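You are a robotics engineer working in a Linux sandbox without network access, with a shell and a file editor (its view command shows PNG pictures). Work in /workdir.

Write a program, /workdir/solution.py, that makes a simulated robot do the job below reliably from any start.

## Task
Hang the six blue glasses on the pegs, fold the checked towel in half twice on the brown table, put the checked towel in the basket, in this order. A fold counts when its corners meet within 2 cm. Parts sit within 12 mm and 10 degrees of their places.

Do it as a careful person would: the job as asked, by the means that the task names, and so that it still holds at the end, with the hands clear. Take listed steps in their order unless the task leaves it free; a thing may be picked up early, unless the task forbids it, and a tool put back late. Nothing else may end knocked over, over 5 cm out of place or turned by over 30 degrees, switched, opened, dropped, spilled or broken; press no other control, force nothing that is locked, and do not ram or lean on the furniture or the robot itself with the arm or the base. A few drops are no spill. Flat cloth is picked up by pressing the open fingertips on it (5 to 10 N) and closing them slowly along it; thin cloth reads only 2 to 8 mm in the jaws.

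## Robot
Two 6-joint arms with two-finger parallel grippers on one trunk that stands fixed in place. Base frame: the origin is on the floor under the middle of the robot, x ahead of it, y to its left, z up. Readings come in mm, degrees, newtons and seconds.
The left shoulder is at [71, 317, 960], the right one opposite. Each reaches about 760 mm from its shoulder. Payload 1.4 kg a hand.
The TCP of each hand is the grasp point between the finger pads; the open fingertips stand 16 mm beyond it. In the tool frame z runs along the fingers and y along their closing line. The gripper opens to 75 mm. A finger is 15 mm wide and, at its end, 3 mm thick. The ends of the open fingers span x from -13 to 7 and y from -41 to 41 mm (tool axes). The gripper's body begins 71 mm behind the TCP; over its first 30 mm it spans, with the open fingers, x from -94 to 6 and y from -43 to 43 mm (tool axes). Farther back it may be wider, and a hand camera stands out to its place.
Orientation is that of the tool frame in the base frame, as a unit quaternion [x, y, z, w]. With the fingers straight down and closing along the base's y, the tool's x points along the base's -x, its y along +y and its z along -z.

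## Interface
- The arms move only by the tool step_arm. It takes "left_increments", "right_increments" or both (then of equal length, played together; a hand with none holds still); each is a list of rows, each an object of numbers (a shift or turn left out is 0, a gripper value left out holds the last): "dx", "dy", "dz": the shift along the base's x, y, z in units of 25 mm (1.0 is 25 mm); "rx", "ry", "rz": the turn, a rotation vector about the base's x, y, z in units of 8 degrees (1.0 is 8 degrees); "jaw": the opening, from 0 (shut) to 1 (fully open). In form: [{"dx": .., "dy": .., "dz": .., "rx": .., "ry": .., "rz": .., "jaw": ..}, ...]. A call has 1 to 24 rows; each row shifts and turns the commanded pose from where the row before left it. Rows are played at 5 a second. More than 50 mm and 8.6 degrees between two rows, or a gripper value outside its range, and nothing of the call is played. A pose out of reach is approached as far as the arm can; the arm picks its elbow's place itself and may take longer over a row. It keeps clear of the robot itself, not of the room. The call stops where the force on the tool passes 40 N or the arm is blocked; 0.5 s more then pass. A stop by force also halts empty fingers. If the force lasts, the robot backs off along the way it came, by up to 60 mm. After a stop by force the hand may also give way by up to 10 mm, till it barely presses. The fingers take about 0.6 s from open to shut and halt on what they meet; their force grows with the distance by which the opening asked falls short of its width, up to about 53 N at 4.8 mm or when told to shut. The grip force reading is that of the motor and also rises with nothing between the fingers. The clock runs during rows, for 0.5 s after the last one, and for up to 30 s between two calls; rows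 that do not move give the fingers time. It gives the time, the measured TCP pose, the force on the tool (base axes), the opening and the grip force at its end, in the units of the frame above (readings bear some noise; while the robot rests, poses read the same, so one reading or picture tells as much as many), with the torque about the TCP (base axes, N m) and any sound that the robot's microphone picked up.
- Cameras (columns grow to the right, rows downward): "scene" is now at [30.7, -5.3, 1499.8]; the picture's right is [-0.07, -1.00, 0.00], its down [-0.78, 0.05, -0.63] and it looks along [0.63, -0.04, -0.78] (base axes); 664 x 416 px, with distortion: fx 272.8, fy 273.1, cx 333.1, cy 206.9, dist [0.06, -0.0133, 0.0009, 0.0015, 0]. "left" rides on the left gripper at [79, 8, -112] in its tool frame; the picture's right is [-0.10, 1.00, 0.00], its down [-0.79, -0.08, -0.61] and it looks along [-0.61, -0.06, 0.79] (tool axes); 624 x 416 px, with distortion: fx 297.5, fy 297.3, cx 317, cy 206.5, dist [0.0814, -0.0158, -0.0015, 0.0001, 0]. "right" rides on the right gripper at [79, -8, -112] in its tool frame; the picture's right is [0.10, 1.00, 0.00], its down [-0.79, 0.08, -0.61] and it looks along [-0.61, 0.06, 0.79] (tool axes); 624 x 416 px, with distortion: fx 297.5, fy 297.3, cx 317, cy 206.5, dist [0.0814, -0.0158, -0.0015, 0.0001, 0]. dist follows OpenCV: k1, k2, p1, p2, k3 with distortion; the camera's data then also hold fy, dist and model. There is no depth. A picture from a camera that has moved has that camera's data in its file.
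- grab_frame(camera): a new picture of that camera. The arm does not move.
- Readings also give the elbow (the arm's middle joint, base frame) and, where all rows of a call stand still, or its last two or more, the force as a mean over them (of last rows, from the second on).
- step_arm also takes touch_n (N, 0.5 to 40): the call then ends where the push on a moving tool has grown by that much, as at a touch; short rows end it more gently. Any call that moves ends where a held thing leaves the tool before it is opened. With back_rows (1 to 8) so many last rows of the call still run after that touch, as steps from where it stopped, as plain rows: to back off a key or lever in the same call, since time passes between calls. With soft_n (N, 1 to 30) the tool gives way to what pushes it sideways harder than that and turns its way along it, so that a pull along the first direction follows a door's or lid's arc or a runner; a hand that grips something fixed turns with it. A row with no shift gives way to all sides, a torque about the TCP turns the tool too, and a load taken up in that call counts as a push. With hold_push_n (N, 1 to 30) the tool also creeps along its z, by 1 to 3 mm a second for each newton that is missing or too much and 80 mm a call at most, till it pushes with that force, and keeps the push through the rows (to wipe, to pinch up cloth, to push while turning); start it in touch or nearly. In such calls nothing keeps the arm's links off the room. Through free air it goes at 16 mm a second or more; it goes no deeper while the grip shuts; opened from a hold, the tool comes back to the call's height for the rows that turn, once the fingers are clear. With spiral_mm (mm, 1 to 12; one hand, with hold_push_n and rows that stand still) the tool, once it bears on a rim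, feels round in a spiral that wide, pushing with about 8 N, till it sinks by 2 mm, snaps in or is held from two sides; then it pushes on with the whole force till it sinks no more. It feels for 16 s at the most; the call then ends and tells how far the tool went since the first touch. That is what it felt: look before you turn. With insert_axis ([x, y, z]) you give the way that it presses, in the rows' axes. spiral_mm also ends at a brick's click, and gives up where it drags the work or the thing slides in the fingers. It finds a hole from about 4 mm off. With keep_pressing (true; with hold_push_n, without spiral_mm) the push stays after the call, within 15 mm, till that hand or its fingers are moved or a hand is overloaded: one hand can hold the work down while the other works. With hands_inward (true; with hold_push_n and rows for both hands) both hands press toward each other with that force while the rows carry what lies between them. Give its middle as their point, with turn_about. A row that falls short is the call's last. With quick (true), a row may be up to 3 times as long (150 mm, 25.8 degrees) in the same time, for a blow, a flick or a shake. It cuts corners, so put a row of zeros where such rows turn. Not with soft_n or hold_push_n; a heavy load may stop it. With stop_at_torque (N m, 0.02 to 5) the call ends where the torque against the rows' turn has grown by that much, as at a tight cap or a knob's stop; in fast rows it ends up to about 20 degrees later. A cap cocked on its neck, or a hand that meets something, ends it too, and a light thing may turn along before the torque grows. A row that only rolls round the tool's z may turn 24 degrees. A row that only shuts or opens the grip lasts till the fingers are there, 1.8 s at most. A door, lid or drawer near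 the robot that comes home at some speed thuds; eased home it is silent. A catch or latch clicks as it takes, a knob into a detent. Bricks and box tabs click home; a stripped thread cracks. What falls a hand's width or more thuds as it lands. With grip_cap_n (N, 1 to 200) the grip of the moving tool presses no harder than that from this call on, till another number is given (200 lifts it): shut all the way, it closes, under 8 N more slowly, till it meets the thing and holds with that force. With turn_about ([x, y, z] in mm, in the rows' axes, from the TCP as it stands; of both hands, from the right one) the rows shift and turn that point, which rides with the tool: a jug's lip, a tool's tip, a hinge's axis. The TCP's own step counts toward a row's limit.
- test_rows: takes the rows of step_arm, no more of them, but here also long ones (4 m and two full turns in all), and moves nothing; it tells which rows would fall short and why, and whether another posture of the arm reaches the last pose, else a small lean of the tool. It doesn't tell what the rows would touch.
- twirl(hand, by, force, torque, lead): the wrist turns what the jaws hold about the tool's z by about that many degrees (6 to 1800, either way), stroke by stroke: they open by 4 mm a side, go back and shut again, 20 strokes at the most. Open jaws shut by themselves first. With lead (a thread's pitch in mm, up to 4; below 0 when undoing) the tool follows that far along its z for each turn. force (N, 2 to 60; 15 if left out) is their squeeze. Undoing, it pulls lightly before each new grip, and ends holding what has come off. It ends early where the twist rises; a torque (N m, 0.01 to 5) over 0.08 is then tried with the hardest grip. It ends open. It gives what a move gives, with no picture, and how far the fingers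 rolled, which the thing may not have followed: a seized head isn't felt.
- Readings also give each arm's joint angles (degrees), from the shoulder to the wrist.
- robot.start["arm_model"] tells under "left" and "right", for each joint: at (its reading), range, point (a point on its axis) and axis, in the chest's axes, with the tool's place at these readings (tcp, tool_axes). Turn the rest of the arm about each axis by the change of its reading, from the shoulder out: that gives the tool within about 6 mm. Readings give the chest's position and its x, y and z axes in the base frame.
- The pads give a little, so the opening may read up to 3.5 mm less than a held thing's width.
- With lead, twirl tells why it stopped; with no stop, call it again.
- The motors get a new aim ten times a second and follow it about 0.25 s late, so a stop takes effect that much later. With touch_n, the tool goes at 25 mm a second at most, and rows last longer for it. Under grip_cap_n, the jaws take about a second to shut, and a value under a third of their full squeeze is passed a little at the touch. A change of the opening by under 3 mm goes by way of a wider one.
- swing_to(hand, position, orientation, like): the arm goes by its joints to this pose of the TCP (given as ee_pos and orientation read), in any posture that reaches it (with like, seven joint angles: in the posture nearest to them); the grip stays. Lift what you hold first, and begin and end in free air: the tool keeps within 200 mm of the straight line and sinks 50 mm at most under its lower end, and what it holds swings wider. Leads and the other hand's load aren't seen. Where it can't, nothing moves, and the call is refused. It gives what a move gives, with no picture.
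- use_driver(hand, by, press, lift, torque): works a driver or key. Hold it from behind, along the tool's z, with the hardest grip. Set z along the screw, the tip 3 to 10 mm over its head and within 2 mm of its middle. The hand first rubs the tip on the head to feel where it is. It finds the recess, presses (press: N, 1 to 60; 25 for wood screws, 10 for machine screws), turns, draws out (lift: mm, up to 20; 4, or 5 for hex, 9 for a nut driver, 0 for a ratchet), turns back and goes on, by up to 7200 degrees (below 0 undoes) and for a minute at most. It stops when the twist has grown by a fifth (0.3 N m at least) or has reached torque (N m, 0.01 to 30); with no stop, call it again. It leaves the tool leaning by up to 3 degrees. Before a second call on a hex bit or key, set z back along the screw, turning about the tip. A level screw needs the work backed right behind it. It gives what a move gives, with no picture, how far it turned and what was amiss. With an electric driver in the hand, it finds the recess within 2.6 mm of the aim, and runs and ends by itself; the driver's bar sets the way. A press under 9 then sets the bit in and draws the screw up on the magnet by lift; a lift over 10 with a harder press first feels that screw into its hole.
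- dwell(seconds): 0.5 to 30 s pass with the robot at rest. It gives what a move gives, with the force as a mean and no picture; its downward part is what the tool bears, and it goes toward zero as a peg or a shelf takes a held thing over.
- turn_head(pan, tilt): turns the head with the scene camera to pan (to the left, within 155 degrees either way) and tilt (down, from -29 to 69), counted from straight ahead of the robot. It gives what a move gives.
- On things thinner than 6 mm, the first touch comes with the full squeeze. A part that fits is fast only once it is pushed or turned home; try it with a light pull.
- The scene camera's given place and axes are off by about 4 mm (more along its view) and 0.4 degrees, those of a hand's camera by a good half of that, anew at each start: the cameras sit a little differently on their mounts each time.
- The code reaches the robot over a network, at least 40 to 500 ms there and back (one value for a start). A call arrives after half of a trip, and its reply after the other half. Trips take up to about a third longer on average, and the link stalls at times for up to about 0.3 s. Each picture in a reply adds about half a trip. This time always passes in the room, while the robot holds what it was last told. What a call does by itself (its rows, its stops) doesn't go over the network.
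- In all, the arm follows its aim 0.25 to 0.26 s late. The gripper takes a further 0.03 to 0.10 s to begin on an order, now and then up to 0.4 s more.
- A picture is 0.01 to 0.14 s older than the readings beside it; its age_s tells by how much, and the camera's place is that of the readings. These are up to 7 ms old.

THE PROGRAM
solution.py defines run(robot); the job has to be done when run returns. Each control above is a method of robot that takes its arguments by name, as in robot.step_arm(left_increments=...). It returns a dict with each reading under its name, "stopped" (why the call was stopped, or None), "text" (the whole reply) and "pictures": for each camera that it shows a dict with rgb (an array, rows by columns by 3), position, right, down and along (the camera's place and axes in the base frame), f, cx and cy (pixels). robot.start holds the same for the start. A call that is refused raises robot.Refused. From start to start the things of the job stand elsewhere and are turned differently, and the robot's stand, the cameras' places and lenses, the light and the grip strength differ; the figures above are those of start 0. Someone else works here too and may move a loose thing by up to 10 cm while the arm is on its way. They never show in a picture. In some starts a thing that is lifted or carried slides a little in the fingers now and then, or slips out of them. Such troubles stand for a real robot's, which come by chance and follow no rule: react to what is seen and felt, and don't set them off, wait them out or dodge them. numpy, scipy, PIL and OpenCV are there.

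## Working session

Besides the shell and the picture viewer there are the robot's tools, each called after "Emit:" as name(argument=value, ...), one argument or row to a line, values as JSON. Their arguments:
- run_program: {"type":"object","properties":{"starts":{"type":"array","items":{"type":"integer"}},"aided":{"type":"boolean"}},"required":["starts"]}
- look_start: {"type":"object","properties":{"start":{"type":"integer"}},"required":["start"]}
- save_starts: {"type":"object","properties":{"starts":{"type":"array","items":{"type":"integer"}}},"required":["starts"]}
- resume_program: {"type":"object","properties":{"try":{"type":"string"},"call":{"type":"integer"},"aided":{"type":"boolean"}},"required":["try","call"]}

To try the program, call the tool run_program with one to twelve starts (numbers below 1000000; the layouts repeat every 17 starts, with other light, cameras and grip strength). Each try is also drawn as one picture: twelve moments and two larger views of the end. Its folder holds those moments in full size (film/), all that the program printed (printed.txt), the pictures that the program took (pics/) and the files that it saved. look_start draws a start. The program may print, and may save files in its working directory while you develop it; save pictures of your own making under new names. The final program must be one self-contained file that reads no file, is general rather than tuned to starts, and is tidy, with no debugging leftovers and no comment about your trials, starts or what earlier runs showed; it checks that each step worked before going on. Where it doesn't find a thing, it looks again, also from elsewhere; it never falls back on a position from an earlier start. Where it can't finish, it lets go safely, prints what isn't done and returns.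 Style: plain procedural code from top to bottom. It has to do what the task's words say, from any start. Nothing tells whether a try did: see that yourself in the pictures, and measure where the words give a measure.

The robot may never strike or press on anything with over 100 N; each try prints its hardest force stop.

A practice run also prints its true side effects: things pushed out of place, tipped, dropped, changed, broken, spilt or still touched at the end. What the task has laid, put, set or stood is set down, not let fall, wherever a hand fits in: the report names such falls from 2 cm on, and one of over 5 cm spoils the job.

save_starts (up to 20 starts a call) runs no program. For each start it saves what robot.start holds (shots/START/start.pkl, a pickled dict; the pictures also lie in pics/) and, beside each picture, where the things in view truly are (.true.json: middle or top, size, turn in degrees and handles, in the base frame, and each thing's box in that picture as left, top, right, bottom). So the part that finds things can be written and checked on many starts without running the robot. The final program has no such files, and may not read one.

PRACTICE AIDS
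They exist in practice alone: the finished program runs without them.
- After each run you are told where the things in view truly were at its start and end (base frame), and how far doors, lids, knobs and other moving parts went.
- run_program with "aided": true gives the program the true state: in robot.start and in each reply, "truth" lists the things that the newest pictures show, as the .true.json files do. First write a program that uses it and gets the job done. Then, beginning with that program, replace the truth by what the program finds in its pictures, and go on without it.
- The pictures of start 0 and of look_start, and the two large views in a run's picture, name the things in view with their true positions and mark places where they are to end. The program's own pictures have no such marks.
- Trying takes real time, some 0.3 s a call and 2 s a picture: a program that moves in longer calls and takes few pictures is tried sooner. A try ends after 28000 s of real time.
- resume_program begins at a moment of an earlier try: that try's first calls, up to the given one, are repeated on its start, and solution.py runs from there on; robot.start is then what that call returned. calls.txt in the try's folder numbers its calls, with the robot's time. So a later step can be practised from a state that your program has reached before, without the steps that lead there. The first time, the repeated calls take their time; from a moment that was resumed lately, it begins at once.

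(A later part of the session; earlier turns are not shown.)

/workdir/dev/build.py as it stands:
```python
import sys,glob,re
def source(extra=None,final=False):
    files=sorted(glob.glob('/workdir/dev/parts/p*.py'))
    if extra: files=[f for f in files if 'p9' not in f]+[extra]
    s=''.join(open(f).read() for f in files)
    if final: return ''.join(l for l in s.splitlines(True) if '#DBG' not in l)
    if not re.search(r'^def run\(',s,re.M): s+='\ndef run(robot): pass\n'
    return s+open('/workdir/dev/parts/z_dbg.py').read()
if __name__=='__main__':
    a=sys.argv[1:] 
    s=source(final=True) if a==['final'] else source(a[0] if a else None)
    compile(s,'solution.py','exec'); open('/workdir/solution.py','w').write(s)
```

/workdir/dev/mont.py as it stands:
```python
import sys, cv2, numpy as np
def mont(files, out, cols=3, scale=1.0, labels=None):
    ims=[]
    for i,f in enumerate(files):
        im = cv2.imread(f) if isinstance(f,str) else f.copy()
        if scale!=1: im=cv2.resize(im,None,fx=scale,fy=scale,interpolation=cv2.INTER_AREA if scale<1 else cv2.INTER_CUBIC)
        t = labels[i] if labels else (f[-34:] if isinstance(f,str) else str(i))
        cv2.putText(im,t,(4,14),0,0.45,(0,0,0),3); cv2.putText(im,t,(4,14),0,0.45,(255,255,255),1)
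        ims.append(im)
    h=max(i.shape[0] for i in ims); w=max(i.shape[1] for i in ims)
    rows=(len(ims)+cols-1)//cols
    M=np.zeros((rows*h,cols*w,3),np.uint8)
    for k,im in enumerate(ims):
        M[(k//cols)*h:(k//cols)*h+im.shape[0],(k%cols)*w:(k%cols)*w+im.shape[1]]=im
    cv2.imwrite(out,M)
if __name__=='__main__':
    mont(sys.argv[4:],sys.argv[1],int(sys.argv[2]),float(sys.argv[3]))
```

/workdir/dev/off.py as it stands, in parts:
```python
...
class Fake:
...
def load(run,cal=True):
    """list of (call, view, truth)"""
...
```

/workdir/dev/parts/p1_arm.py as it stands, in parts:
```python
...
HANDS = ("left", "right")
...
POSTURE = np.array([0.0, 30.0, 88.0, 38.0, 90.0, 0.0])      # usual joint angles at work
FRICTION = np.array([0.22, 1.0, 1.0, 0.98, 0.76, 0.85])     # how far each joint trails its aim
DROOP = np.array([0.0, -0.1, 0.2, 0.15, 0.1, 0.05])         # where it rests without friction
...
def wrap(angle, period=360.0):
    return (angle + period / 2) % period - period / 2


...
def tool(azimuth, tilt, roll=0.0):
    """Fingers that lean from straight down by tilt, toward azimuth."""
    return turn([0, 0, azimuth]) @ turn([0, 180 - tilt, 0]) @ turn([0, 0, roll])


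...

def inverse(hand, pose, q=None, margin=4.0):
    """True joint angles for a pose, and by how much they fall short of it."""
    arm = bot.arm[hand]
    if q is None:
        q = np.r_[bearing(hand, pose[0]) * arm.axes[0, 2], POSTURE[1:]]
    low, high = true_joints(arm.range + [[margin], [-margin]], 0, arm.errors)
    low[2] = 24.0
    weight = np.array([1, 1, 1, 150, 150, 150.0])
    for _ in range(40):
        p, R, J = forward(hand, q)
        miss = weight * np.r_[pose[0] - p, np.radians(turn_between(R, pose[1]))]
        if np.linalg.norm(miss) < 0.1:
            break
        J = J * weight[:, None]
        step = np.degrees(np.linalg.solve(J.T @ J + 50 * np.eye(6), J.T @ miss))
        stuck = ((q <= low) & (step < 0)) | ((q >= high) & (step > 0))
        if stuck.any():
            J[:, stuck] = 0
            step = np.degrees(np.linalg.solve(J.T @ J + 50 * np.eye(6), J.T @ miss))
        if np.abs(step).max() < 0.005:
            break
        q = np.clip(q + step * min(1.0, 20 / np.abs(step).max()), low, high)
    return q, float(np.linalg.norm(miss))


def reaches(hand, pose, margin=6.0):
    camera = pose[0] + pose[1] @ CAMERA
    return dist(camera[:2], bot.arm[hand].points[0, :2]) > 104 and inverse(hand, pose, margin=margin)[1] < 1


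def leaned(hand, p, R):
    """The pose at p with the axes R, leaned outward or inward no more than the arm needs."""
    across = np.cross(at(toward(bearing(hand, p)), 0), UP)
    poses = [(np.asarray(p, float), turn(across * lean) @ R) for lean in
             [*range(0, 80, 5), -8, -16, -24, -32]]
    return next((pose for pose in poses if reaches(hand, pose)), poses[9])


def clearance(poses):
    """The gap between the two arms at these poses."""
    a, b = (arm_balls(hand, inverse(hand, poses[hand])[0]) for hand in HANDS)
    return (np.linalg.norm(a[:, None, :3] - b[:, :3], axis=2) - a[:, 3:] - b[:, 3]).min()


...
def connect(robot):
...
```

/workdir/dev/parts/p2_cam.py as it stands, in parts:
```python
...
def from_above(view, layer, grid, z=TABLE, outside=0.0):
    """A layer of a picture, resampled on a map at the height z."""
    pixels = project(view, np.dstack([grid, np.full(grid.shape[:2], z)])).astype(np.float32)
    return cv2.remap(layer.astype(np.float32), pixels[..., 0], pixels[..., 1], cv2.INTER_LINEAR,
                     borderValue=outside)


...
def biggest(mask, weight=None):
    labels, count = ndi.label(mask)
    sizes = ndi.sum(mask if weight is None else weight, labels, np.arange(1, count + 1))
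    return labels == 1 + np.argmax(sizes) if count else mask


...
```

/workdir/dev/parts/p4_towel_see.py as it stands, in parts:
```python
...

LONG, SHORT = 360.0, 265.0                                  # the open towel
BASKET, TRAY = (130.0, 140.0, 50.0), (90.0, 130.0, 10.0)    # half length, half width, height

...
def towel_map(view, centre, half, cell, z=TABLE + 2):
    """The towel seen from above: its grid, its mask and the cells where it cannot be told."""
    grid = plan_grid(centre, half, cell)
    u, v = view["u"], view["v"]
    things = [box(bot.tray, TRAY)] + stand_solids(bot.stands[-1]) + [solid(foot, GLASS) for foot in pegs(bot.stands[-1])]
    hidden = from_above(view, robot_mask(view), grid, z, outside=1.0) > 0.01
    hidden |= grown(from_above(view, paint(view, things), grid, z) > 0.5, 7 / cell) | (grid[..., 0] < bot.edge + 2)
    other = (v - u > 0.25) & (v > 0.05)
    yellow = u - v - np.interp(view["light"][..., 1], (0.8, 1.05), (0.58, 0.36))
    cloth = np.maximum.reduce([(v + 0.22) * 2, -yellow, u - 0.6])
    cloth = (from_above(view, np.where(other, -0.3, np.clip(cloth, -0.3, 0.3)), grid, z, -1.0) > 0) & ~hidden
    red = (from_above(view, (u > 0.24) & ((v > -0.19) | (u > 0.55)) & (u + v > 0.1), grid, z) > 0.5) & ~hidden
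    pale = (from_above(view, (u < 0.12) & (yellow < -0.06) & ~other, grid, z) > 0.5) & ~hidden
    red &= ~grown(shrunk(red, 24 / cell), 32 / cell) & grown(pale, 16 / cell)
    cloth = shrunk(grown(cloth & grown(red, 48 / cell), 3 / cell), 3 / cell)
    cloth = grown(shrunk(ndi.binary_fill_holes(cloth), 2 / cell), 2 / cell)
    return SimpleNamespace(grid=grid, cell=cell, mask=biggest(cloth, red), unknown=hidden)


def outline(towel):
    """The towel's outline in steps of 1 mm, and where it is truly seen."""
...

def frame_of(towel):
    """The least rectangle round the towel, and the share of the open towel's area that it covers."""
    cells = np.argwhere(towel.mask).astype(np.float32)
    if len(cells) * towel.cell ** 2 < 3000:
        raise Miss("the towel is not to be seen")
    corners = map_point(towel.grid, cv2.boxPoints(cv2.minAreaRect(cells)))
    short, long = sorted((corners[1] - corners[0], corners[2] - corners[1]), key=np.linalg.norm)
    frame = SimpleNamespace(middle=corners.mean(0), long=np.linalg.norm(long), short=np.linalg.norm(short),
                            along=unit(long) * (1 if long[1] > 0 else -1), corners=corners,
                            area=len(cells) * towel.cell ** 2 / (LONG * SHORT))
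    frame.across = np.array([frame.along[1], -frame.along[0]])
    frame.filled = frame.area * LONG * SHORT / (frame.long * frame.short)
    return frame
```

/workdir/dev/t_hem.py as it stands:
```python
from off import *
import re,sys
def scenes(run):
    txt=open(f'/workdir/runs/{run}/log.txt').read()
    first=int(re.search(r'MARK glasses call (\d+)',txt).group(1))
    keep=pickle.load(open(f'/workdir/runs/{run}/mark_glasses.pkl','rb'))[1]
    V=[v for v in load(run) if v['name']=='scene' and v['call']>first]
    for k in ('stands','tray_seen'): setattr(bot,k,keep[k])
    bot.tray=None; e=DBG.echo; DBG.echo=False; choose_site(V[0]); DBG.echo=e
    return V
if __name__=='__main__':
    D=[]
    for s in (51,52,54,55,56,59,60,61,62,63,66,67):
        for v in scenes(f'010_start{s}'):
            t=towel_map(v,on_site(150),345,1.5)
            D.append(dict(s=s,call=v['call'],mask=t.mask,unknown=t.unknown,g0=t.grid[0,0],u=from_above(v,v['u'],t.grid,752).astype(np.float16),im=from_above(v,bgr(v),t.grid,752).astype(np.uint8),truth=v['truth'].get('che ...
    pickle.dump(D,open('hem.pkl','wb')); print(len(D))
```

View /workdir/dev/m1.png

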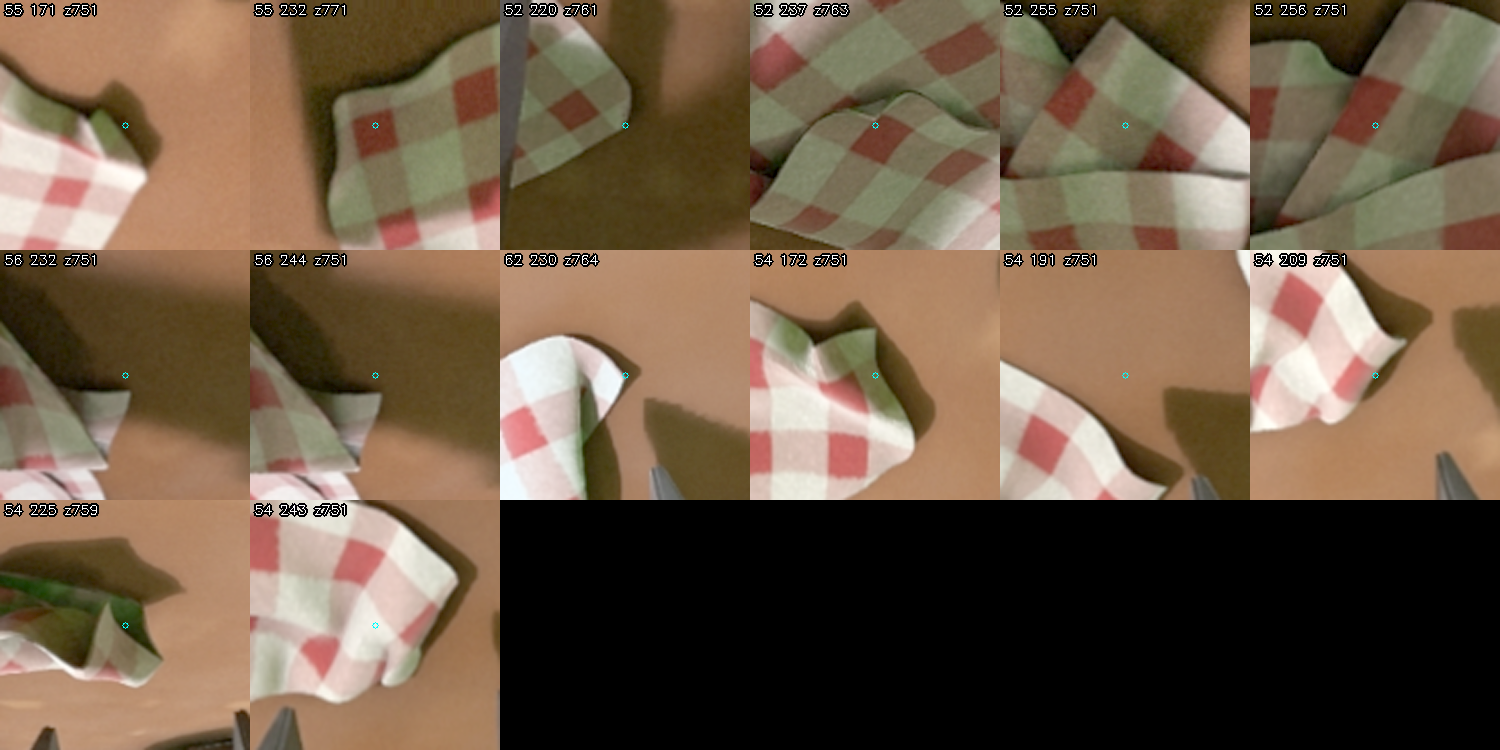

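```bash
cd /workdir/dev; python3 - <<'E'
import re
s=open('parts/p1_arm.py').read()
s=s.replace("    low[2] = 24.0\n","    low[2] = ELBOW_BEND + margin\n")
s=s.replace("FRICTION = np.array(","ELBOW_BEND = 30.0                                           # a straighter arm reads false forces\nFRICTION = np.array(",1)
s=s.replace("def inverse(hand, pose, q=None, margin=4.0):","def inverse(hand, pose, q=None, margin=3.0):")
s=s.replace("    low[2] = ELBOW_BEND + margin\n","    low[2] = ELBOW_BEND + 1.5 * margin\n")
s=s.replace("ELBOW_BEND = 30.0 ","ELBOW_BEND = 31.0 ")
open('parts/p1_arm.py','w').write(s)
E
cat parts/p3_glass.py
```

```text
# ---------------------------------------------------------------- seeing the glasses and the stand

GLASS = ((28.4, 0.0), (25.45, 47.5), (22.5, 95.0))      # radius at each height, rim down
PEG = ((21.7, 0.0), (15.0, 64.0), (11.0, 69.0))
PLATE = TABLE + 6
RING = np.array([at(toward(angle), 0) for angle in range(0, 360, 15)])


def solid(foot, profile, axes=np.eye(3)):
    return foot + np.vstack([RING * radius + UP * height for radius, height in profile]) @ axes.T


def on_stand(stand, points):
    """Points given in the axes of the stand (x, y, turn), in the base frame."""
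    return at(stand, PLATE) + np.array(points, float) @ turn([0, 0, stand[2]]).T


def pegs(stand):
    return on_stand(stand, list(itertools.product((-36.25, 36.25), (-72, 0, 72), [0])))


def stand_solids(stand):
    plate = on_stand(stand, list(itertools.product((-69.5, 69.5), np.linspace(-110, 110, 4), (-6, 0))))
    return [plate] + [solid(peg, PEG) for peg in pegs(stand)]


def paint(view, solids):
    """The pixels that these convex solids cover."""
    mask = np.zeros(view["u"].shape, np.uint8)
    for points in solids:
        X = (points - view["place"]) @ view["axes"].T
        points = points[np.hypot(X[:, 0], X[:, 1]) < 1.8 * X[:, 2]]
        if len(points) > 5:
            hull = cv2.convexHull(project(view, points).astype(np.float32))[:, 0]
            out = hull - hull.mean(0)
            hull -= 0.5 * out / (np.linalg.norm(out, axis=1)[:, None] + 1e-6)
            cv2.fillConvexPoly(mask, np.round(hull * 16).astype(np.int32), 1, shift=4)
    return mask


def evidence(view):
    """For each pixel, from -1 to 1, whether it shows a blue glass and whether the red stand."""
    u, v, free = view["u"], view["v"], ~robot_mask(view)
    blue = np.clip((v - u - 0.12) / 0.2, -1, 1)
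    blue = np.where(view["light"][..., 2] > 0.25, blue, np.minimum(blue, -0.3))
    red = np.clip(np.minimum(u - 0.55, u + v - 0.28) / 0.12, -1, 1)
    return (blue * free).astype(np.float32), (red * (free & ~grown(blue > 0, 2))).astype(np.float32)


def fit(view, layer, solids_of, guess, spread):
    """The values near guess whose solids best cover the layer, and their share of agreement."""
    guess, spread = np.array(guess, float), np.array(spread, float)
    size = np.sqrt(paint(view, solids_of(guess)).sum() + 100.0)

    def cost(x):
        mask = paint(view, solids_of(guess + x * spread))
        return 0.3 * x @ x - cv2.mean(layer, mask)[0] * cv2.countNonZero(mask) / size

    x = np.zeros(len(guess))
    for step in (0.8, -0.3):
        simplex = x + np.vstack([0 * x, step * np.eye(len(x))])
        x = minimize(cost, x, method="Nelder-Mead",
                     options=dict(initial_simplex=simplex, xatol=0.03, fatol=0.05, maxfev=120)).x
    under = layer[paint(view, solids_of(guess + x * spread)) > 0]
    return guess + x * spread, float(under.sum() / (np.abs(under).sum() + 0.15 * len(under) + 20))


def fit_glass(view, blue, guess, others, spread=10):
    """Foot of the glass near guess, and how well it agrees with the picture."""
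    layer = np.where(paint(view, [solid(foot, GLASS) for foot in others]) > 0, np.minimum(blue, 0), blue)
    xy, share = fit(view, layer, lambda xy: [solid(at(xy, guess[2]), GLASS)], guess[:2], (spread, spread))
    return at(xy, guess[2]), share


def find_stand(view, red):
    grid = plan_grid((550, 300), 400, 4.0)
    cover = cv2.blur(from_above(view, red, grid, PLATE), (55, 35))
    xy = grid[np.unravel_index(cover.argmax(), cover.shape)]
    guesses = [np.r_[xy, angle] for angle in (0, 60, -60)] + bot.stands[-1:]
    fits = [fit(view, red, stand_solids, guess, (25, 25, 15)) for guess in guesses]
    return max(fits, key=lambda found: red[paint(view, stand_solids(found[0])) > 0].sum())


def find_glasses(view, blue, known):
    """Feet of all glasses that stand in view, beginning with the known ones."""
    grid, glasses = plan_grid((550, 250), 450, 3.0), list(known)
    while len(glasses) < 6:
        layer = np.where(paint(view, [solid(foot, GLASS) for foot in glasses]) > 0, np.minimum(blue, 0), blue)
        score = sum(cv2.filter2D(from_above(view, layer, grid, TABLE + 4 + height), -1,
                                 disc(radius / 3) / disc(radius / 3).sum()) for radius, height in GLASS)
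        for foot in glasses:
            score[np.linalg.norm(grid - foot[:2], axis=2) < 45] = -1
        if score.max() < 0.5:
            break
        glasses.append(at(grid[np.unravel_index(score.argmax(), score.shape)], TABLE + 4))
        for i in 2 * list(range(len(glasses) - 1, len(known) - 1, -1)):
            if dist(glasses[i], glasses[-1]) < 140:
                glasses[i] = fit_glass(view, blue, glasses[i], glasses[:i] + glasses[i + 1:], 20)[0]
    return glasses


def glass_scene(view):
    """The loose glasses and the numbers of the pegs that bear one."""
    blue, red = evidence(view)
    stand, share = find_stand(view, red)
    if share < 0.3:
        raise Miss("the stand is not to be seen")
    if not bot.stands or np.abs(stand - bot.stands[-1]).max() > 5:
        bot.stands.append(stand)
        bot.stand = None
    places = pegs(stand)
    taken = []
    for i, peg in enumerate(places):
        tops = project(view, solid(peg, ((16, 95), (8, 95), (12, 60)))).round().astype(int)
        under = blue[np.clip(tops[:, 1], 0, len(blue) - 1), np.clip(tops[:, 0], 0, blue.shape[1] - 1)]
        if (under > 0).mean() > 0.85:
            taken.append(i)
    loose = find_glasses(view, blue, places[taken])[len(taken):]
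    dbg("scene: stand", stand, share, "taken", taken, "loose", np.array(loose).tolist() and np.array(loose)[:, :2].round().tolist())  #DBG
    return loose, taken


# ---------------------------------------------------------------- hanging the glasses

HOLD = np.array([-8.0, 0.0, -26.0])     # from the fingertips to where a glass's axis is gripped
GRIP_HEIGHT = 77.0                      # above the rim
CARRY = 868.0                           # height of a carried rim: above all other glasses
JAW_AT_TRAY, JAW_AT_STAND = 69.0, 61.0


def glass_pose(foot, R):
    return foot + UP * GRIP_HEIGHT - R @ HOLD, R


def hand_gap(pose, opening, posts):
    """The gap between a hand and upright posts (x, y, radius, top)."""
    balls = [(x, side * (opening + thick) / 2, z, thick / 2) for side in (-1, 1) for x in (-14, -2)
             for z, thick in ((0, 3), (-15, 8), (-30, 14), (-50, 23))]
    balls += [(x, y, -100, 16) for x in (-85, -45, -10) for y in (-45, 0, 45)]
    balls = np.array(balls + [(40, 0, -150, 22), (*CAMERA, 26), (0, 0, -150, 45)], float)
    centres, posts = pose[0] + balls[:, :3] @ pose[1].T, np.array(list(posts) + [(0, 0, 2000, TABLE - 20)])
    beside = np.linalg.norm(centres[:, None, :2] - posts[:, :2], axis=2) - posts[:, 2]
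    above = centres[:, 2:] - posts[:, 3]
    gaps = np.where((beside > 0) & (above > 0), np.hypot(beside, above), np.maximum(beside, above))
    return (gaps - balls[:, 3:]).min()


def best_axes(foot, tilt, opening, posts):
    """The roomiest way to hold a glass at foot with this tilt: its merit and the tool's axes."""
    ways = []
    for yaw in (0, -10, 10, -20, 20, -32, 32, -45, 45, -60, 60):
        R = tool(bearing("left", foot) + yaw, tilt)
        ways.append((min(hand_gap(glass_pose(foot, R), opening, posts), 16) - abs(yaw) / 12, R))
    for merit, R in sorted(ways, key=lambda way: -way[0]):
        if all(reaches("left", glass_pose(at(foot, z), R)) for z in (CARRY, foot[2])):
            return merit, R
    return -100.0, None


def plan_carry(loose, taken):
    """Which glass goes on which peg next, and the tool's axes at either end."""
    places, plans = pegs(bot.stand), []
    outer = np.sign(bearing("left", bot.stand))
    peg = max(set(range(6)) - set(taken), key=lambda i: 4 * places[i][0] + outer * places[i][1])

    def posts(glass):
        return ([(*foot[:2], 25, foot[2] + 95) for foot in loose + list(places[taken]) if foot is not glass]
                + [(*places[i][:2], 17, PLATE + 69) for i in range(6) if i != peg])

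    tilts = [tilt for tilt in range(5, 66, 5) if best_axes(places[peg], tilt, JAW_AT_STAND, [])[1] is not None]
    for tilt, glass in itertools.product(tilts[:5], loose):
        room, pick = best_axes(glass, tilt, JAW_AT_TRAY, posts(glass))
        more_room, put = best_axes(places[peg], tilt, JAW_AT_STAND, posts(glass))
        if pick is not None and put is not None:
            merit = min(room, more_room) + (room + more_room) / 4 - abs(tilt - 10) / 5 - glass[0] / 30 + outer * glass[1] / 60
            plans.append((merit, glass, peg, pick, put))
            if merit >= max(plan[0] for plan in plans): best = (room, more_room, tilt, peg, glass)  #DBG
    if not plans:
        raise Trouble("a glass or its peg is out of reach")
    dbg("plan", *best)  #DBG
    return max(plans, key=lambda plan: plan[0])[1:]


def measure_stand():
    """The stand's place as the left hand's own camera sees it."""
    seen, found = bot.stands[-1], []
    azimuth = bearing("left", seen)
    for back, height, tilt in ((135, 905, 28), (75, 895, 38)):
        go("left", leaned("left", at(seen[:2] - back * toward(azimuth), height), tool(azimuth, tilt)),
           jaw=FULL_JAW, step=44, rest=2)
        view = look("left")
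        x, share = fit(view, evidence(view)[1], lambda x: [points + UP * x[3] for points in stand_solids(x)],
                       np.r_[seen, 0], (8, 8, 1.5, 3))
        dbg("stand", x - np.r_[seen, 0], share)  #DBG
        found += [x[:3]] if share > 0.3 else []
    if not found:
        raise Miss("the stand is not where it was")
    return np.mean(found, axis=0)


def pick_glass(glass, R, others):
    """Look at the glass from close by, grip it and lift it. Gives the place it stood at."""
    outward = at(toward(heading(R[:, 1]) - 90), 0)
    go("left", leaned("left", at(glass, 915) - 25 * outward, tool(heading(outward), 12)),
       jaw=JAW_AT_TRAY, step=44, rest=2)
    view = look("left")
    blue = evidence(view)[0]
    others = [fit_glass(view, blue, foot, [glass] + others[:i] + others[i + 1:], 5)[0]
              if dist(foot, glass) < 140 else foot for i, foot in enumerate(others)]
    foot, share = fit_glass(view, blue, glass, others)
    dbg("glass", glass, foot - glass, share)  #DBG
    if share < 0.6 or dist(foot, glass) > 18:
        raise Miss("the glass is not where it was")
    pose = glass_pose(foot, R)
    go("left", raised(pose, 70), raised(pose, 45), step=25)
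    go("left", pose, step=14, rest=2)
    if lag("left")[2] > 10:
        raise Miss("the fingers met something beside the glass")
    settle(["left"], within=7, tries=1)
    set_jaws({"left": 0}, rows=5)
    if not 43 < width("left") < 58:
        raise Miss("the glass is not in the fingers")
    tip, axes = where("left")
    bot.held = (foot - tip) @ axes
    go("left", raised(pose, 25), step=10)
    go("left", raised(pose, CARRY - foot[2] + 4), step=25)
    return foot


def see_held_glass(view, blue, R, others):
    """Where the held glass's foot is, in the tool frame; the glass stood upright at the axes R."""
    tip, axes = where("left")
    seen_through = [(0.98 * radius, height) for radius, height in GLASS]

    def placed(x):
        upright, pitch, across = axes @ R.T, turn(axes[:, 1] * x[3]), axes[:, 1]
        shift = np.cross(across, upright[:, 2]) * x[0] + across * x[1] + upright[:, 2] * x[2]
        return tip + axes @ HOLD + pitch @ axes @ (bot.held - HOLD) + shift, pitch @ upright

    layer = np.where(paint(view, [solid(foot, GLASS) for foot in others]) > 0, np.minimum(blue, 0), blue)
    x, share = fit(view, layer, lambda x: [solid(placed(x)[0], seen_through, placed(x)[1])],
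                   np.zeros(4), (4, 2, 5, 4))
    dbg("held", x, share)  #DBG
    return (placed(x)[0] - tip) @ axes


def lower_glass(place, R):
    """Set the held glass down at a place and leave it. Tells whether it got all the way down."""
    def pose(height):
        return at(place, height) - R @ bot.held, R

    go("left", pose(CARRY), pose(PLATE + 86), step=18, rest=2)
    settle(["left"], within=6, tries=1)
    for height in (PLATE + 45, place[2] - 3):
        go("left", pose(height), step=12, rest=2)
        if lag("left")[2] > 14:
            go("left", pose(CARRY), step=18)
            return False
    set_jaws({"left": JAW_AT_STAND}, rows=4)
    go("left", pose(place[2] + 30), step=12)
    go("left", pose(place[2] + 85), step=25)
    return True


def put_glass(peg, R, others):
    """Check the grip and the stand from close by, and let the held glass down over a peg."""
    outward, place = at(toward(heading(R[:, 1]) - 90), 0), pegs(bot.stand)[peg]
    go("left", (at(place, CARRY + 4) - 50 * outward - R @ bot.held, R), step=28, rest=2)
    view = look("left")
    blue, red = evidence(view)
    bot.held = see_held_glass(view, blue, R, others)
    under = red[paint(view, stand_solids(bot.stand)) > 0]
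    dbg("stand agrees", under.sum() / (np.abs(under).sum() + 1500))  #DBG
    return under.sum() > -0.25 * (np.abs(under).sum() + 1500) and lower_glass(place, R)


def hang_one_glass():
    """Hang the next glass. Tells whether all of them hang already."""
    park(["left"])
    loose, taken = glass_scene(look("scene"))
    if len(taken) == 6:
        return True
    if not loose:
        raise Miss("a glass is missing")
    if bot.stand is None:
        bot.stand = measure_stand()
    if bot.tray_seen is None:
        bot.tray_seen = np.mean(loose, axis=0)[:2]
    glass, peg, pick, put = plan_carry(loose, taken)
    others = [foot for foot in loose if foot is not glass] + list(pegs(bot.stand)[taken])
    foot = pick_glass(glass, pick, others)
    if not put_glass(peg, put, others):
        dbg("PUT BACK")  #DBG
        bot.stand = None
        lower_glass(foot, pick)
    return False


def hang_glasses():
    bot.stands, bot.tray, bot.tray_seen = [], None, None
    for _ in range(16):
        try:
            if hang_one_glass():
                return
        except Miss as miss:
            dbg("MISS", miss)  #DBG
            set_jaws({"left": JAW_AT_TRAY})
    raise Trouble("not all glasses hang on their pegs")
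```

```bash
cd /workdir/dev; cat > t_two.py <<'E'
from off import *
import sys
L=pickle.load(open('/workdir/runs/010_start55/log.pkl','rb')); connect(Fake(L[0]['r']))
# sideways fold: near point xn, far point xn+gap
def first(hand,p,az,tilts):
    for t in tilts:
        if reaches(hand,(np.array(p,float),tool(az,t))): return t
for xn,gap in ((350,158),(390,158),(350,120),(390,120),(350,100)):
  for farhand in HANDS[:1]:
    nearhand=HANDS[farhand=='left']; res=[]
    for azf,azn in itertools.product((0,-30,-60,-90,90,180),(0,30,60,90,-90,180)):
        best=None
        for tn in (0,15,30,45):
          for tf in (0,15,30,45):
            c=99
            for y,z in ((40,750),(40,910),(130,900),(-90,762)):
                a=leaned(farhand,np.array([xn+gap,y,z],float),tool(azf,tf)); b=leaned(nearhand,np.array([xn,y,z],float),tool(azn,tn))
                if not(reaches(farhand,a) and reaches(nearhand,b)): c=-99;break
                if z==750 and max(abs(a[1][2,1]),abs(b[1][2,1]))>0.02: c=-98;break
                c=min(c,clearance({farhand:a,nearhand:b}))
                if c<0: break
            if best is None or c>best[0]: best=(round(c),azf,tf,azn,tn)
        res.append(best)
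    print(xn,gap,farhand,sorted(res,reverse=True)[:9])
E
time python3 t_two.py
```

```text
350 158 left [(82, -90, 45, 60, 45), (62, -90, 45, 30, 45), (58, -90, 45, 90, 45), (56, -60, 30, 60, 45), (50, -60, 45, 30, 45), (39, -30, 30, 60, 45), (31, -60, 45, 90, 45), (27, -30, 30, 30, 45), (23, -90, 45, 0, 45)]
390 158 left [(79, -90, 45, 60, 45), (56, -60, 45, 60, 45), (55, -90, 45, 90, 45), (50, -90, 45, 30, 45), (45, -60, 45, 30, 45), (37, -30, 30, 60, 45), (31, -60, 45, 90, 45), (18, -30, 30, 30, 45), (15, -30, 30, 90, 45)]
350 120 left [(62, -90, 45, 30, 45), (54, -90, 45, 60, 45), (41, -60, 45, 30, 45), (32, -90, 45, 90, 45), (28, -90, 45, 0, 45), (27, -60, 45, 60, 45), (21, -30, 15, 60, 45), (19, -30, 30, 30, 45), (13, -60, 30, 0, 45)]
390 120 left [(54, -90, 45, 60, 45), (54, -90, 45, 30, 45), (39, -60, 45, 30, 45), (32, -90, 45, 90, 45), (27, -60, 45, 60, 45), (20, -30, 15, 60, 45), (16, -90, 45, 0, 45), (14, -30, 30, 30, 45), (6, -60, 45, 0, 45)]
350 100 left [(52, -90, 45, 30, 45), (40, -90, 45, 60, 45), (29, -90, 45, 0, 45), (26, -60, 45, 30, 45), (21, -90, 45, 90, 45), (14, -60, 45, 60, 45), (12, -30, 15, 30, 45), (9, -30, 15, 60, 45), (8, -60, 30, 0, 45)]
real	1m33.308s
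user	1m33.464s
sys	0m0.036s
```

```bash
cd /workdir; for s in 52 54 55 56 62 63 66 67 60; do echo -n "$s: "; awk '/MARK glasses/{f=1} f' runs/010_start$s/log.txt | awk '/TRY/{g=1} g' | grep -E '^\s+\[[0-9]+\] t=' | head -16 | grep -oE ' l:.* r:' | grep -oE 'w[0-9.]+/[0-9.]+' | tr '\n' ' '; echo; done;  awk '/MARK glasses/{f=1} f' runs/010_start67/log.txt | awk '/TRY/{g=1} g' | grep -E '^\s+\[[0-9]+\] t=' | head -18 | sed -e 's/real=[0-9]* //; s/held\[[^]]*\]//g; s/rot\[[^]]*\]//g; s/  */ /g' | cut -c1-200
```

```text
52: w41.7/0.1 w41.7/0.0 w41.7/0.1 w3.5/6.4 w2.0/51.0 w2.0/50.9 w2.0/51.4 w2.0/50.7 w2.0/50.8 w2.0/51.0 w2.0/51.0 w2.0/50.8 w2.0/51.0 w50.3/0.1 w50.3/0.0 w50.3/0.0 
54: w41.8/0.0 w41.8/0.1 w41.8/0.0 w5.8/6.0 w2.4/49.8 w2.4/50.3 w2.4/50.1 w2.4/50.5 w2.4/49.9 w2.4/49.7 w2.4/50.1 w2.4/49.5 w2.4/49.2 w50.4/0.2 w50.4/0.0 
55: w42.2/0.0 w42.2/0.1 w42.2/0.1 w3.0/23.1 w3.0/21.3 w3.0/21.6 w3.0/21.7 w3.0/21.6 w3.0/22.1 w3.0/21.5 w3.0/21.8 w3.0/21.8 w3.0/21.7 w49.5/0.2 w49.8/0.0 w49.8/0.2 
56: w42.0/0.0 w42.0/0.0 w41.7/0.0 w3.1/5.8 w2.0/55.0 w2.0/54.9 w2.0/54.6 w2.0/55.0 w2.0/54.2 w2.0/54.9 w2.2/55.3 w2.2/54.8 w2.0/55.1 w50.1/0.0 w50.1/0.0 
62: w42.3/0.0 w42.3/0.0 w42.2/0.2 w3.2/19.6 w2.7/17.0 w2.7/17.7 w2.7/17.4 w2.9/17.1 w2.9/17.4 w2.9/17.4 w3.1/18.1 w2.9/17.4 w2.9/17.5 w50.2/0.1 w50.2/0.1 w50.2/0.0 
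63: w42.4/0.0 w42.4/0.1 w42.1/0.0 w2.9/14.5 w2.6/14.0 w2.6/14.5 w2.6/14.1 w2.6/14.2 w2.6/14.7 w2.9/14.4 w2.9/14.4 w2.9/14.0 w2.9/14.6 w49.7/0.1 w49.7/0.2 w49.7/0.1 
66: w42.4/0.0 w42.4/0.1 w42.4/0.0 w42.4/0.0 w2.8/20.8 w2.8/20.5 w2.8/20.8 w2.8/20.7 w2.8/20.6 w2.8/20.8 w2.8/20.5 w2.8/20.9 w2.8/20.8 w2.8/20.1 w49.7/0.0 w49.7/0.1 
67: w42.4/0.0 w42.4/0.1 w42.4/0.1 w1.8/53.7 w1.8/53.9 w1.6/54.0 w1.6/54.4 w1.6/54.3 w1.6/53.6 w1.6/54.2 w1.6/53.8 w1.6/54.0 w50.3/0.0 w50.3/0.1 w50.3/0.1 
60: w42.3/0.1 w42.0/0.1 w41.8/0.1 w7.8/18.5 w2.6/55.4 w2.6/55.1 w2.6/55.1 w2.6/54.9 w2.6/54.5 w2.6/55.5 w2.6/55.2 w2.6/54.6 w2.6/55.0 w2.6/54.8 w50.2/0.0 w50.2/0.1 
 [148] t=230.6 l:[469.9 136.4 765.3] off[ 5.7 -1.2 -0.7] F[0.1, 1.6, 0.3] w42.4/0.0 r:[484.2 -52.7 767.8] off[-1. 2.6 1.8] F[0.9, -0.7, 2.5] w42.0/0.1
 [149] t=231.8 l:[460.5 138.7 759.5] off[-3.7 1.1 -6.5] F[3.6, -0.9, -0.1] w42.4/0.1
 [150] t=233.1 l:[465.5 136.9 751.4] off[ 1.3 -0.7 1.4] F[-1.1, 1.0, 5.6] w42.4/0.1 r:[485.1 -52.2 753.8] off[-0.1 3.1 3.8] F[0.6, -0.4, 1.7] w42.0/0.0
 [151] t=234.4 l:[465. 137.5 750.2] off[ 0.8 -0.1 0.2] F[0.1, 0.1, 8.8] w42.4/0.1 r:[484.5 -53. 751.3] off[-0.7 2.3 1.3] F[-3.5, -2.1, 8.8] w41.9/0.1
 [152] t=236.9 l:[468.7 124.9 749.9] off[ 4.6 -12.8 -0.1] F[-3.2, 0.6, 10.7] w1.8/53.7 r:[485.6 -42.3 750.8] off[ 0.4 13. 0.8] F[-1.4, -0.4, 10.4] w5.0/6.8
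 [153] t=238.9 l:[463. 132.3 770.1] off[-1.1 -5.3 -3.9] F[0.7, 1.0, -1.8] w1.8/53.9 r:[481.6 -49.8 768.6] off[-3.6 5.5 -5.4] F[-0.4, 0.4, -1.9] w2.4/54.2
 [154] t=243.3 l:[ 336.7 92.2 1124.8] off[-0. -0.2 -0.2] F[-0.8, 1.1, -2.8] w1.6/54.0 r:[ 342.4 -95. 1128.3] off[-0.8 -3.5 3.3] F[0.4, 0.8, 2.6] w2.4/54.1
 [155] t=244.8 l:[ 338. 107.9 1122.8] off[ 1.8 -2. -2.2] F[1.8, -1.2, 2.3] w1.6/54.4 r:[ 342.7 -108.3 1125.8] off[-1.1 0.7 0.8] F[1.3, 1.5, 2.2] w2.4/53.9
 [156] t=246.4 l:[ 337.7 126.2 1122.2] off[ 2.1 -1.2 -2.8] F[1.8, -0.7, 2.9] w1.6/54.3 r:[ 345.6 -123.9 1126.3] off[1.2 2.6 1.3] F[1.2, 1.0, 2.4] w2.4/54.1
 [157] t=247.9 l:[ 336.6 143.7 1123.7] off[ 1.7 -1.2 -1.3] F[1.6, -1.9, 2.1] w1.6/53.6 r:[ 342.3 -142.7 1126. ] off[-2.7 1.3 1. ] F[1.5, 0.3, 2.5] w2.4/53.9
 [158] t=249.4 l:[ 336.6 153.6 1127.1] off[ 2.3 -8.8 2.1] F[0.5, -2.4, 2.8] w1.6/54.2 r:[ 342.5 -157.8 1126.6] off[-3.1 3.7 1.6] F[2.6, 3.5, 1.9] w2.4/54.3
 [159] t=251.4 l:[ 241.8 146.6 1029.1] off[ 2.1 -2.2 -0.9] F[2.4, -0.3, 2.3] w1.6/53.8 r:[ 252. -155.6 1032.7] off[ 1.7 -1.2 2.7] F[2.3, 0.1, 1.2] w2.4/54.3
 [160] t=256.3 l:[584.3 152.1 768.6] off[16.4 -8.2 6.6] F[-2.1, -0.2, 1.3] w1.6/54.0 r:[ 584.7 -137.7 766.1] off[6.3 5.3 4.1] F[-4.0, -0.6, 0.1] w2.4/53.9
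 [161] t=258.4 l:[575.3 155.3 752. ] off[ 7.4 -4.9 -10. ] F[3.2, -1.4, 1.6] w50.3/0.0 r:[ 581.8 -139.9 761.4] off[ 3.4 3.1 -0.6] F[-4.0, -0.4, 0.4] w49.8/0.1
 [162] t=259.6 l:[568.7 157.4 787.4] off[ 0.8 -2.8 -4.6] F[0.2, 0.2, -1.1] w50.3/0.1 r:[ 581.4 -140.1 791. ] off[ 3. 2.9 -1. ] F[2.4, 0.9, -1.1] w49.8/0.1
 [163] t=261.2 l:[567.4 159.6 840. ] off[ -0.4 -0.6 -12. ] F[2.7, -0.5, 0.0] w50.3/0.1 r:[ 578.2 -141.7 843.7] off[-0.3 1.3 -8.3] F[-1.7, 0.4, -1.7] w49.8/0.0
 [164] t=264.9 l:[ 254.2 425.1 1001.5] off[ 4.2 -4.9 1.5] F[0.7, -0.7, -1.1] w50.3/0.1 r:[ 249.6 -427.3 996.4] off[-0.4 2.7 -3.6] F[1.0, 1.2, -2.7] w49.8/0.1
 [166] t=269.6 l:[444.5 108.9 839.1] off[ 3.3 -1.3 -0.9] F[0.3, 0.4, 1.6] w42.4/0.1 r:[ 566.8 -181.1 842.1] off[3. 1. 5.2] F[-2.0, -0.7, 0.4] w41.8/0.1
```

```bash
cd /workdir/dev; python3 - <<'E'
s=open('parts/p4_towel_see.py').read()
s=s.replace("LONG, SHORT = 360.0, 265.0                                  # the open towel\n",
"LONG, SHORT = 376.0, 280.0                                  # the open towel\nCHECK = 36.0                                                # the period of its pattern\nMARGINS = (3.5, 18.0, 28.0)                                 # from its hems to the first red stripe\n")
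s=s.replace("    return SimpleNamespace(grid=grid, cell=cell, mask=biggest(cloth, red), unknown=hidden)",
"    dye = from_above(view, u - np.log(view[\"light\"][..., 1] + 0.05), grid, z)\n    return SimpleNamespace(grid=grid, cell=cell, mask=biggest(cloth, red), unknown=hidden, dye=dye)")
s=s.replace('''def frame_of(towel):''','''def on_map(towel, layer, points):
    return ndi.map_coordinates(layer, np.moveaxis((points - towel.grid[0, 0]) / towel.cell, -1, 0), order=1, mode="nearest")


def hems(towel):
    """The parts of the outline that are hems and not folds: a red stripe runs along them at a known depth."""
    line = outline(towel)[0]
    smooth = ndi.gaussian_filter1d(line, 8, axis=0, mode="wrap")
    course = np.arctan2(*(np.roll(smooth, -2, 0) - np.roll(smooth, 2, 0)).T[::-1])
    turning = np.sign(cv2.contourArea(line.astype(np.float32), True))
    inward = turning * np.c_[-np.sin(course), np.cos(course)]
    bend = turning * wrap(np.degrees(np.roll(course, -18) - np.roll(course, 18)))
    sharp = np.flatnonzero((bend > 50) & (bend == ndi.maximum_filter1d(bend, 45, mode="wrap")))
    depths = np.arange(3, 3 + CHECK, 2)
    dye = on_map(towel, towel.dye, line[:, None] + inward[:, None] * depths[:, None])
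    wave = ndi.uniform_filter1d((dye * np.exp(2j * np.pi * depths / CHECK)).mean(1), int(CHECK), mode="wrap")
    gains = np.minimum(np.real(wave * np.exp(-2j * np.pi * np.c_[list(MARGINS)] / CHECK)) - 0.055, 0.05)
    gains[:, sharp] = -100
    order = np.roll(np.arange(len(line)), -bend.argmax())
    found = []
    for _ in range(4):
        sums = np.cumsum(gains[:, order], axis=1)
        rises = sums - np.minimum.accumulate(sums, axis=1)
        kind, last = np.unravel_index(rises.argmax(), rises.shape)
        first = sums[kind, :last + 1].argmin()
        if rises.max() < 2.5:
            break
        gains[:, order[first:last + 1]] = -100
        before, after = (min(gaps % len(line), default=99) for gaps in (order[first] - sharp, sharp - order[last]))
        steps = np.arange(first - (before if before < 55 else 0), last + (after if after < 55 else 0) + 1)
        steps = order[steps % len(line)]
        found.append(SimpleNamespace(line=line[steps], inward=inward[steps], cornered=(before < 55, after < 55),
                                     clearness=rises.max() / len(steps) / 0.05, kind=kind))
    return found


def frame_of(towel):''')
open('parts/p4_towel_see.py','w').write(s)
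s=open('t_hem.py').read()
s=s.replace("u=from_above(v,v['u'],t.grid,752).astype(np.float16)","u=t.dye.astype(np.float16)")
open('t_hem.py','w').write(s)
E
python3 t_hem.py; cat > t_hem2.py <<'E'
from off import *
import sys
D=pickle.load(open('hem.pkl','rb'))
def mk(d):
    n=len(d['mask']); st=np.arange(n)*1.5
    return SimpleNamespace(grid=np.dstack(np.meshgrid(d['g0'][0]+st,d['g0'][1]+st,indexing='ij')),cell=1.5,mask=d['mask'],unknown=d['unknown'],dye=d['u'].astype(np.float32))
if __name__=='__main__':
  ims=[];labs=[]
  for d in D[int(sys.argv[1])::int(sys.argv[2])][:36]:
    t=mk(d); line,seen=outline(t)
    im=cv2.resize(d['im'],None,fx=1.5,fy=1.5); H=hems(t)
    for h in H:
        for p in h.line: cv2.circle(im,tuple((p-t.grid[0,0])[::-1].astype(int).tolist()),3,[(0,255,255),(255,255,0),(255,0,255)][h.kind],-1)
        for p,c in zip(h.line[[0,-1]],h.cornered):
            if c: cv2.circle(im,tuple((p-t.grid[0,0])[::-1].astype(int).tolist()),8,(0,255,0),2)
    for c in d['truth']['own_corners']: cv2.circle(im,tuple((np.array(c[:2])-t.grid[0,0])[::-1].astype(int).tolist()),4,(255,0,0),-1)
    c=(line.max(0)+line.min(0))/2-t.grid[0,0]; c=np.clip(c.astype(int),215,len(im)-215)
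    im=im[c[0]-215:c[0]+215,c[1]-215:c[1]+215][::-1,::-1].copy()
    ims.append(im); labs.append(f"{d['s']} "+' '.join(f"{len(h.line)}/{h.clearness*10:.0f}" for h in H))
  mont(ims,'m1.png',6,0.6,labs)
E
python3 t_hem2.py 1 3
```

```text
96
```

View /workdir/dev/m1.png

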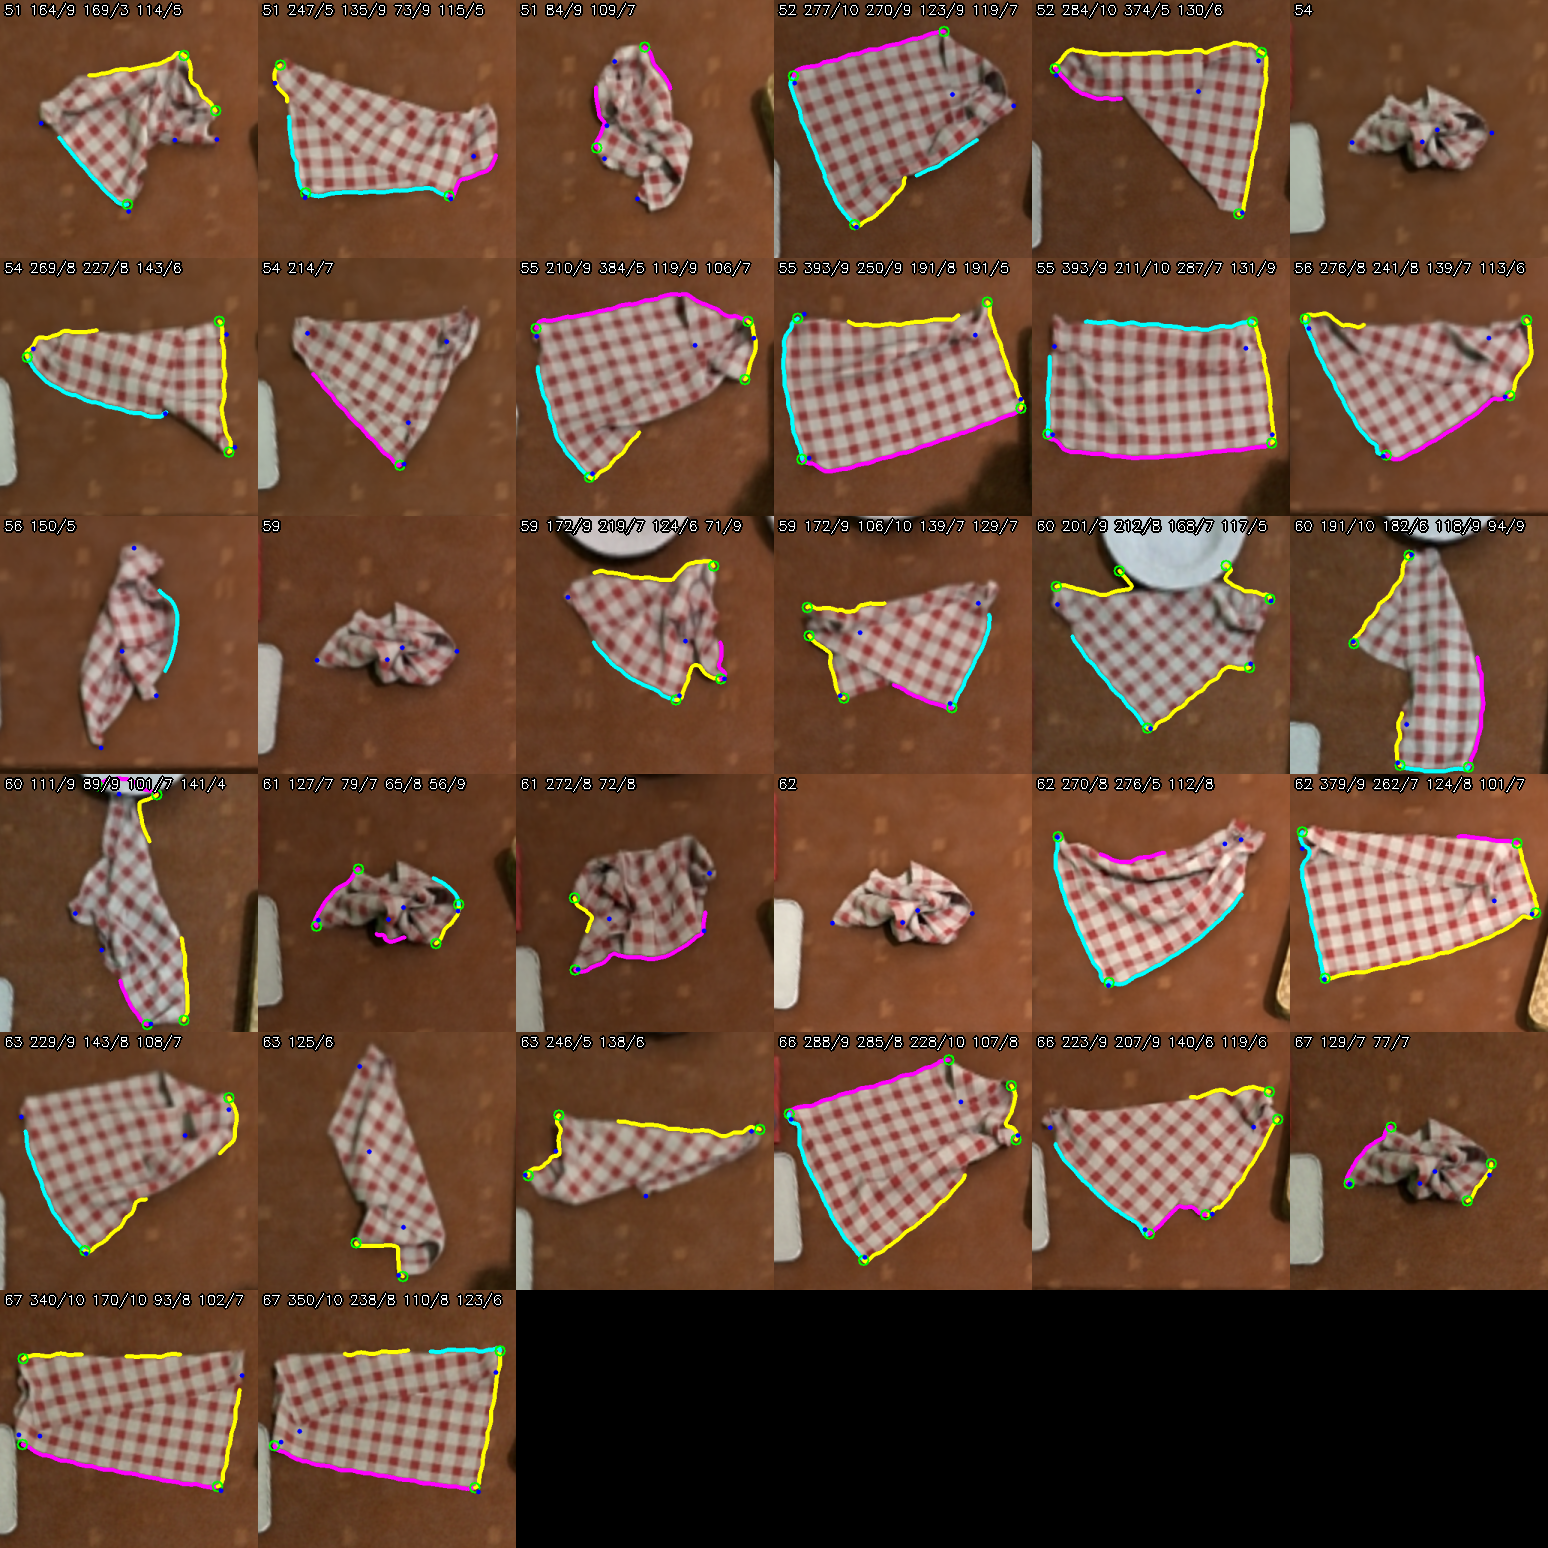

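```bash
cd /workdir/dev; sed -i 's/depths = np.arange(3, 3 + CHECK, 2)/depths = np.arange(8, 8 + CHECK, 2)/; s/) - 0.055, 0.05)/) - 0.065, 0.05)/' parts/p4_towel_see.py; python3 t_hem2.py 1 3
```

```text
(no output)
```

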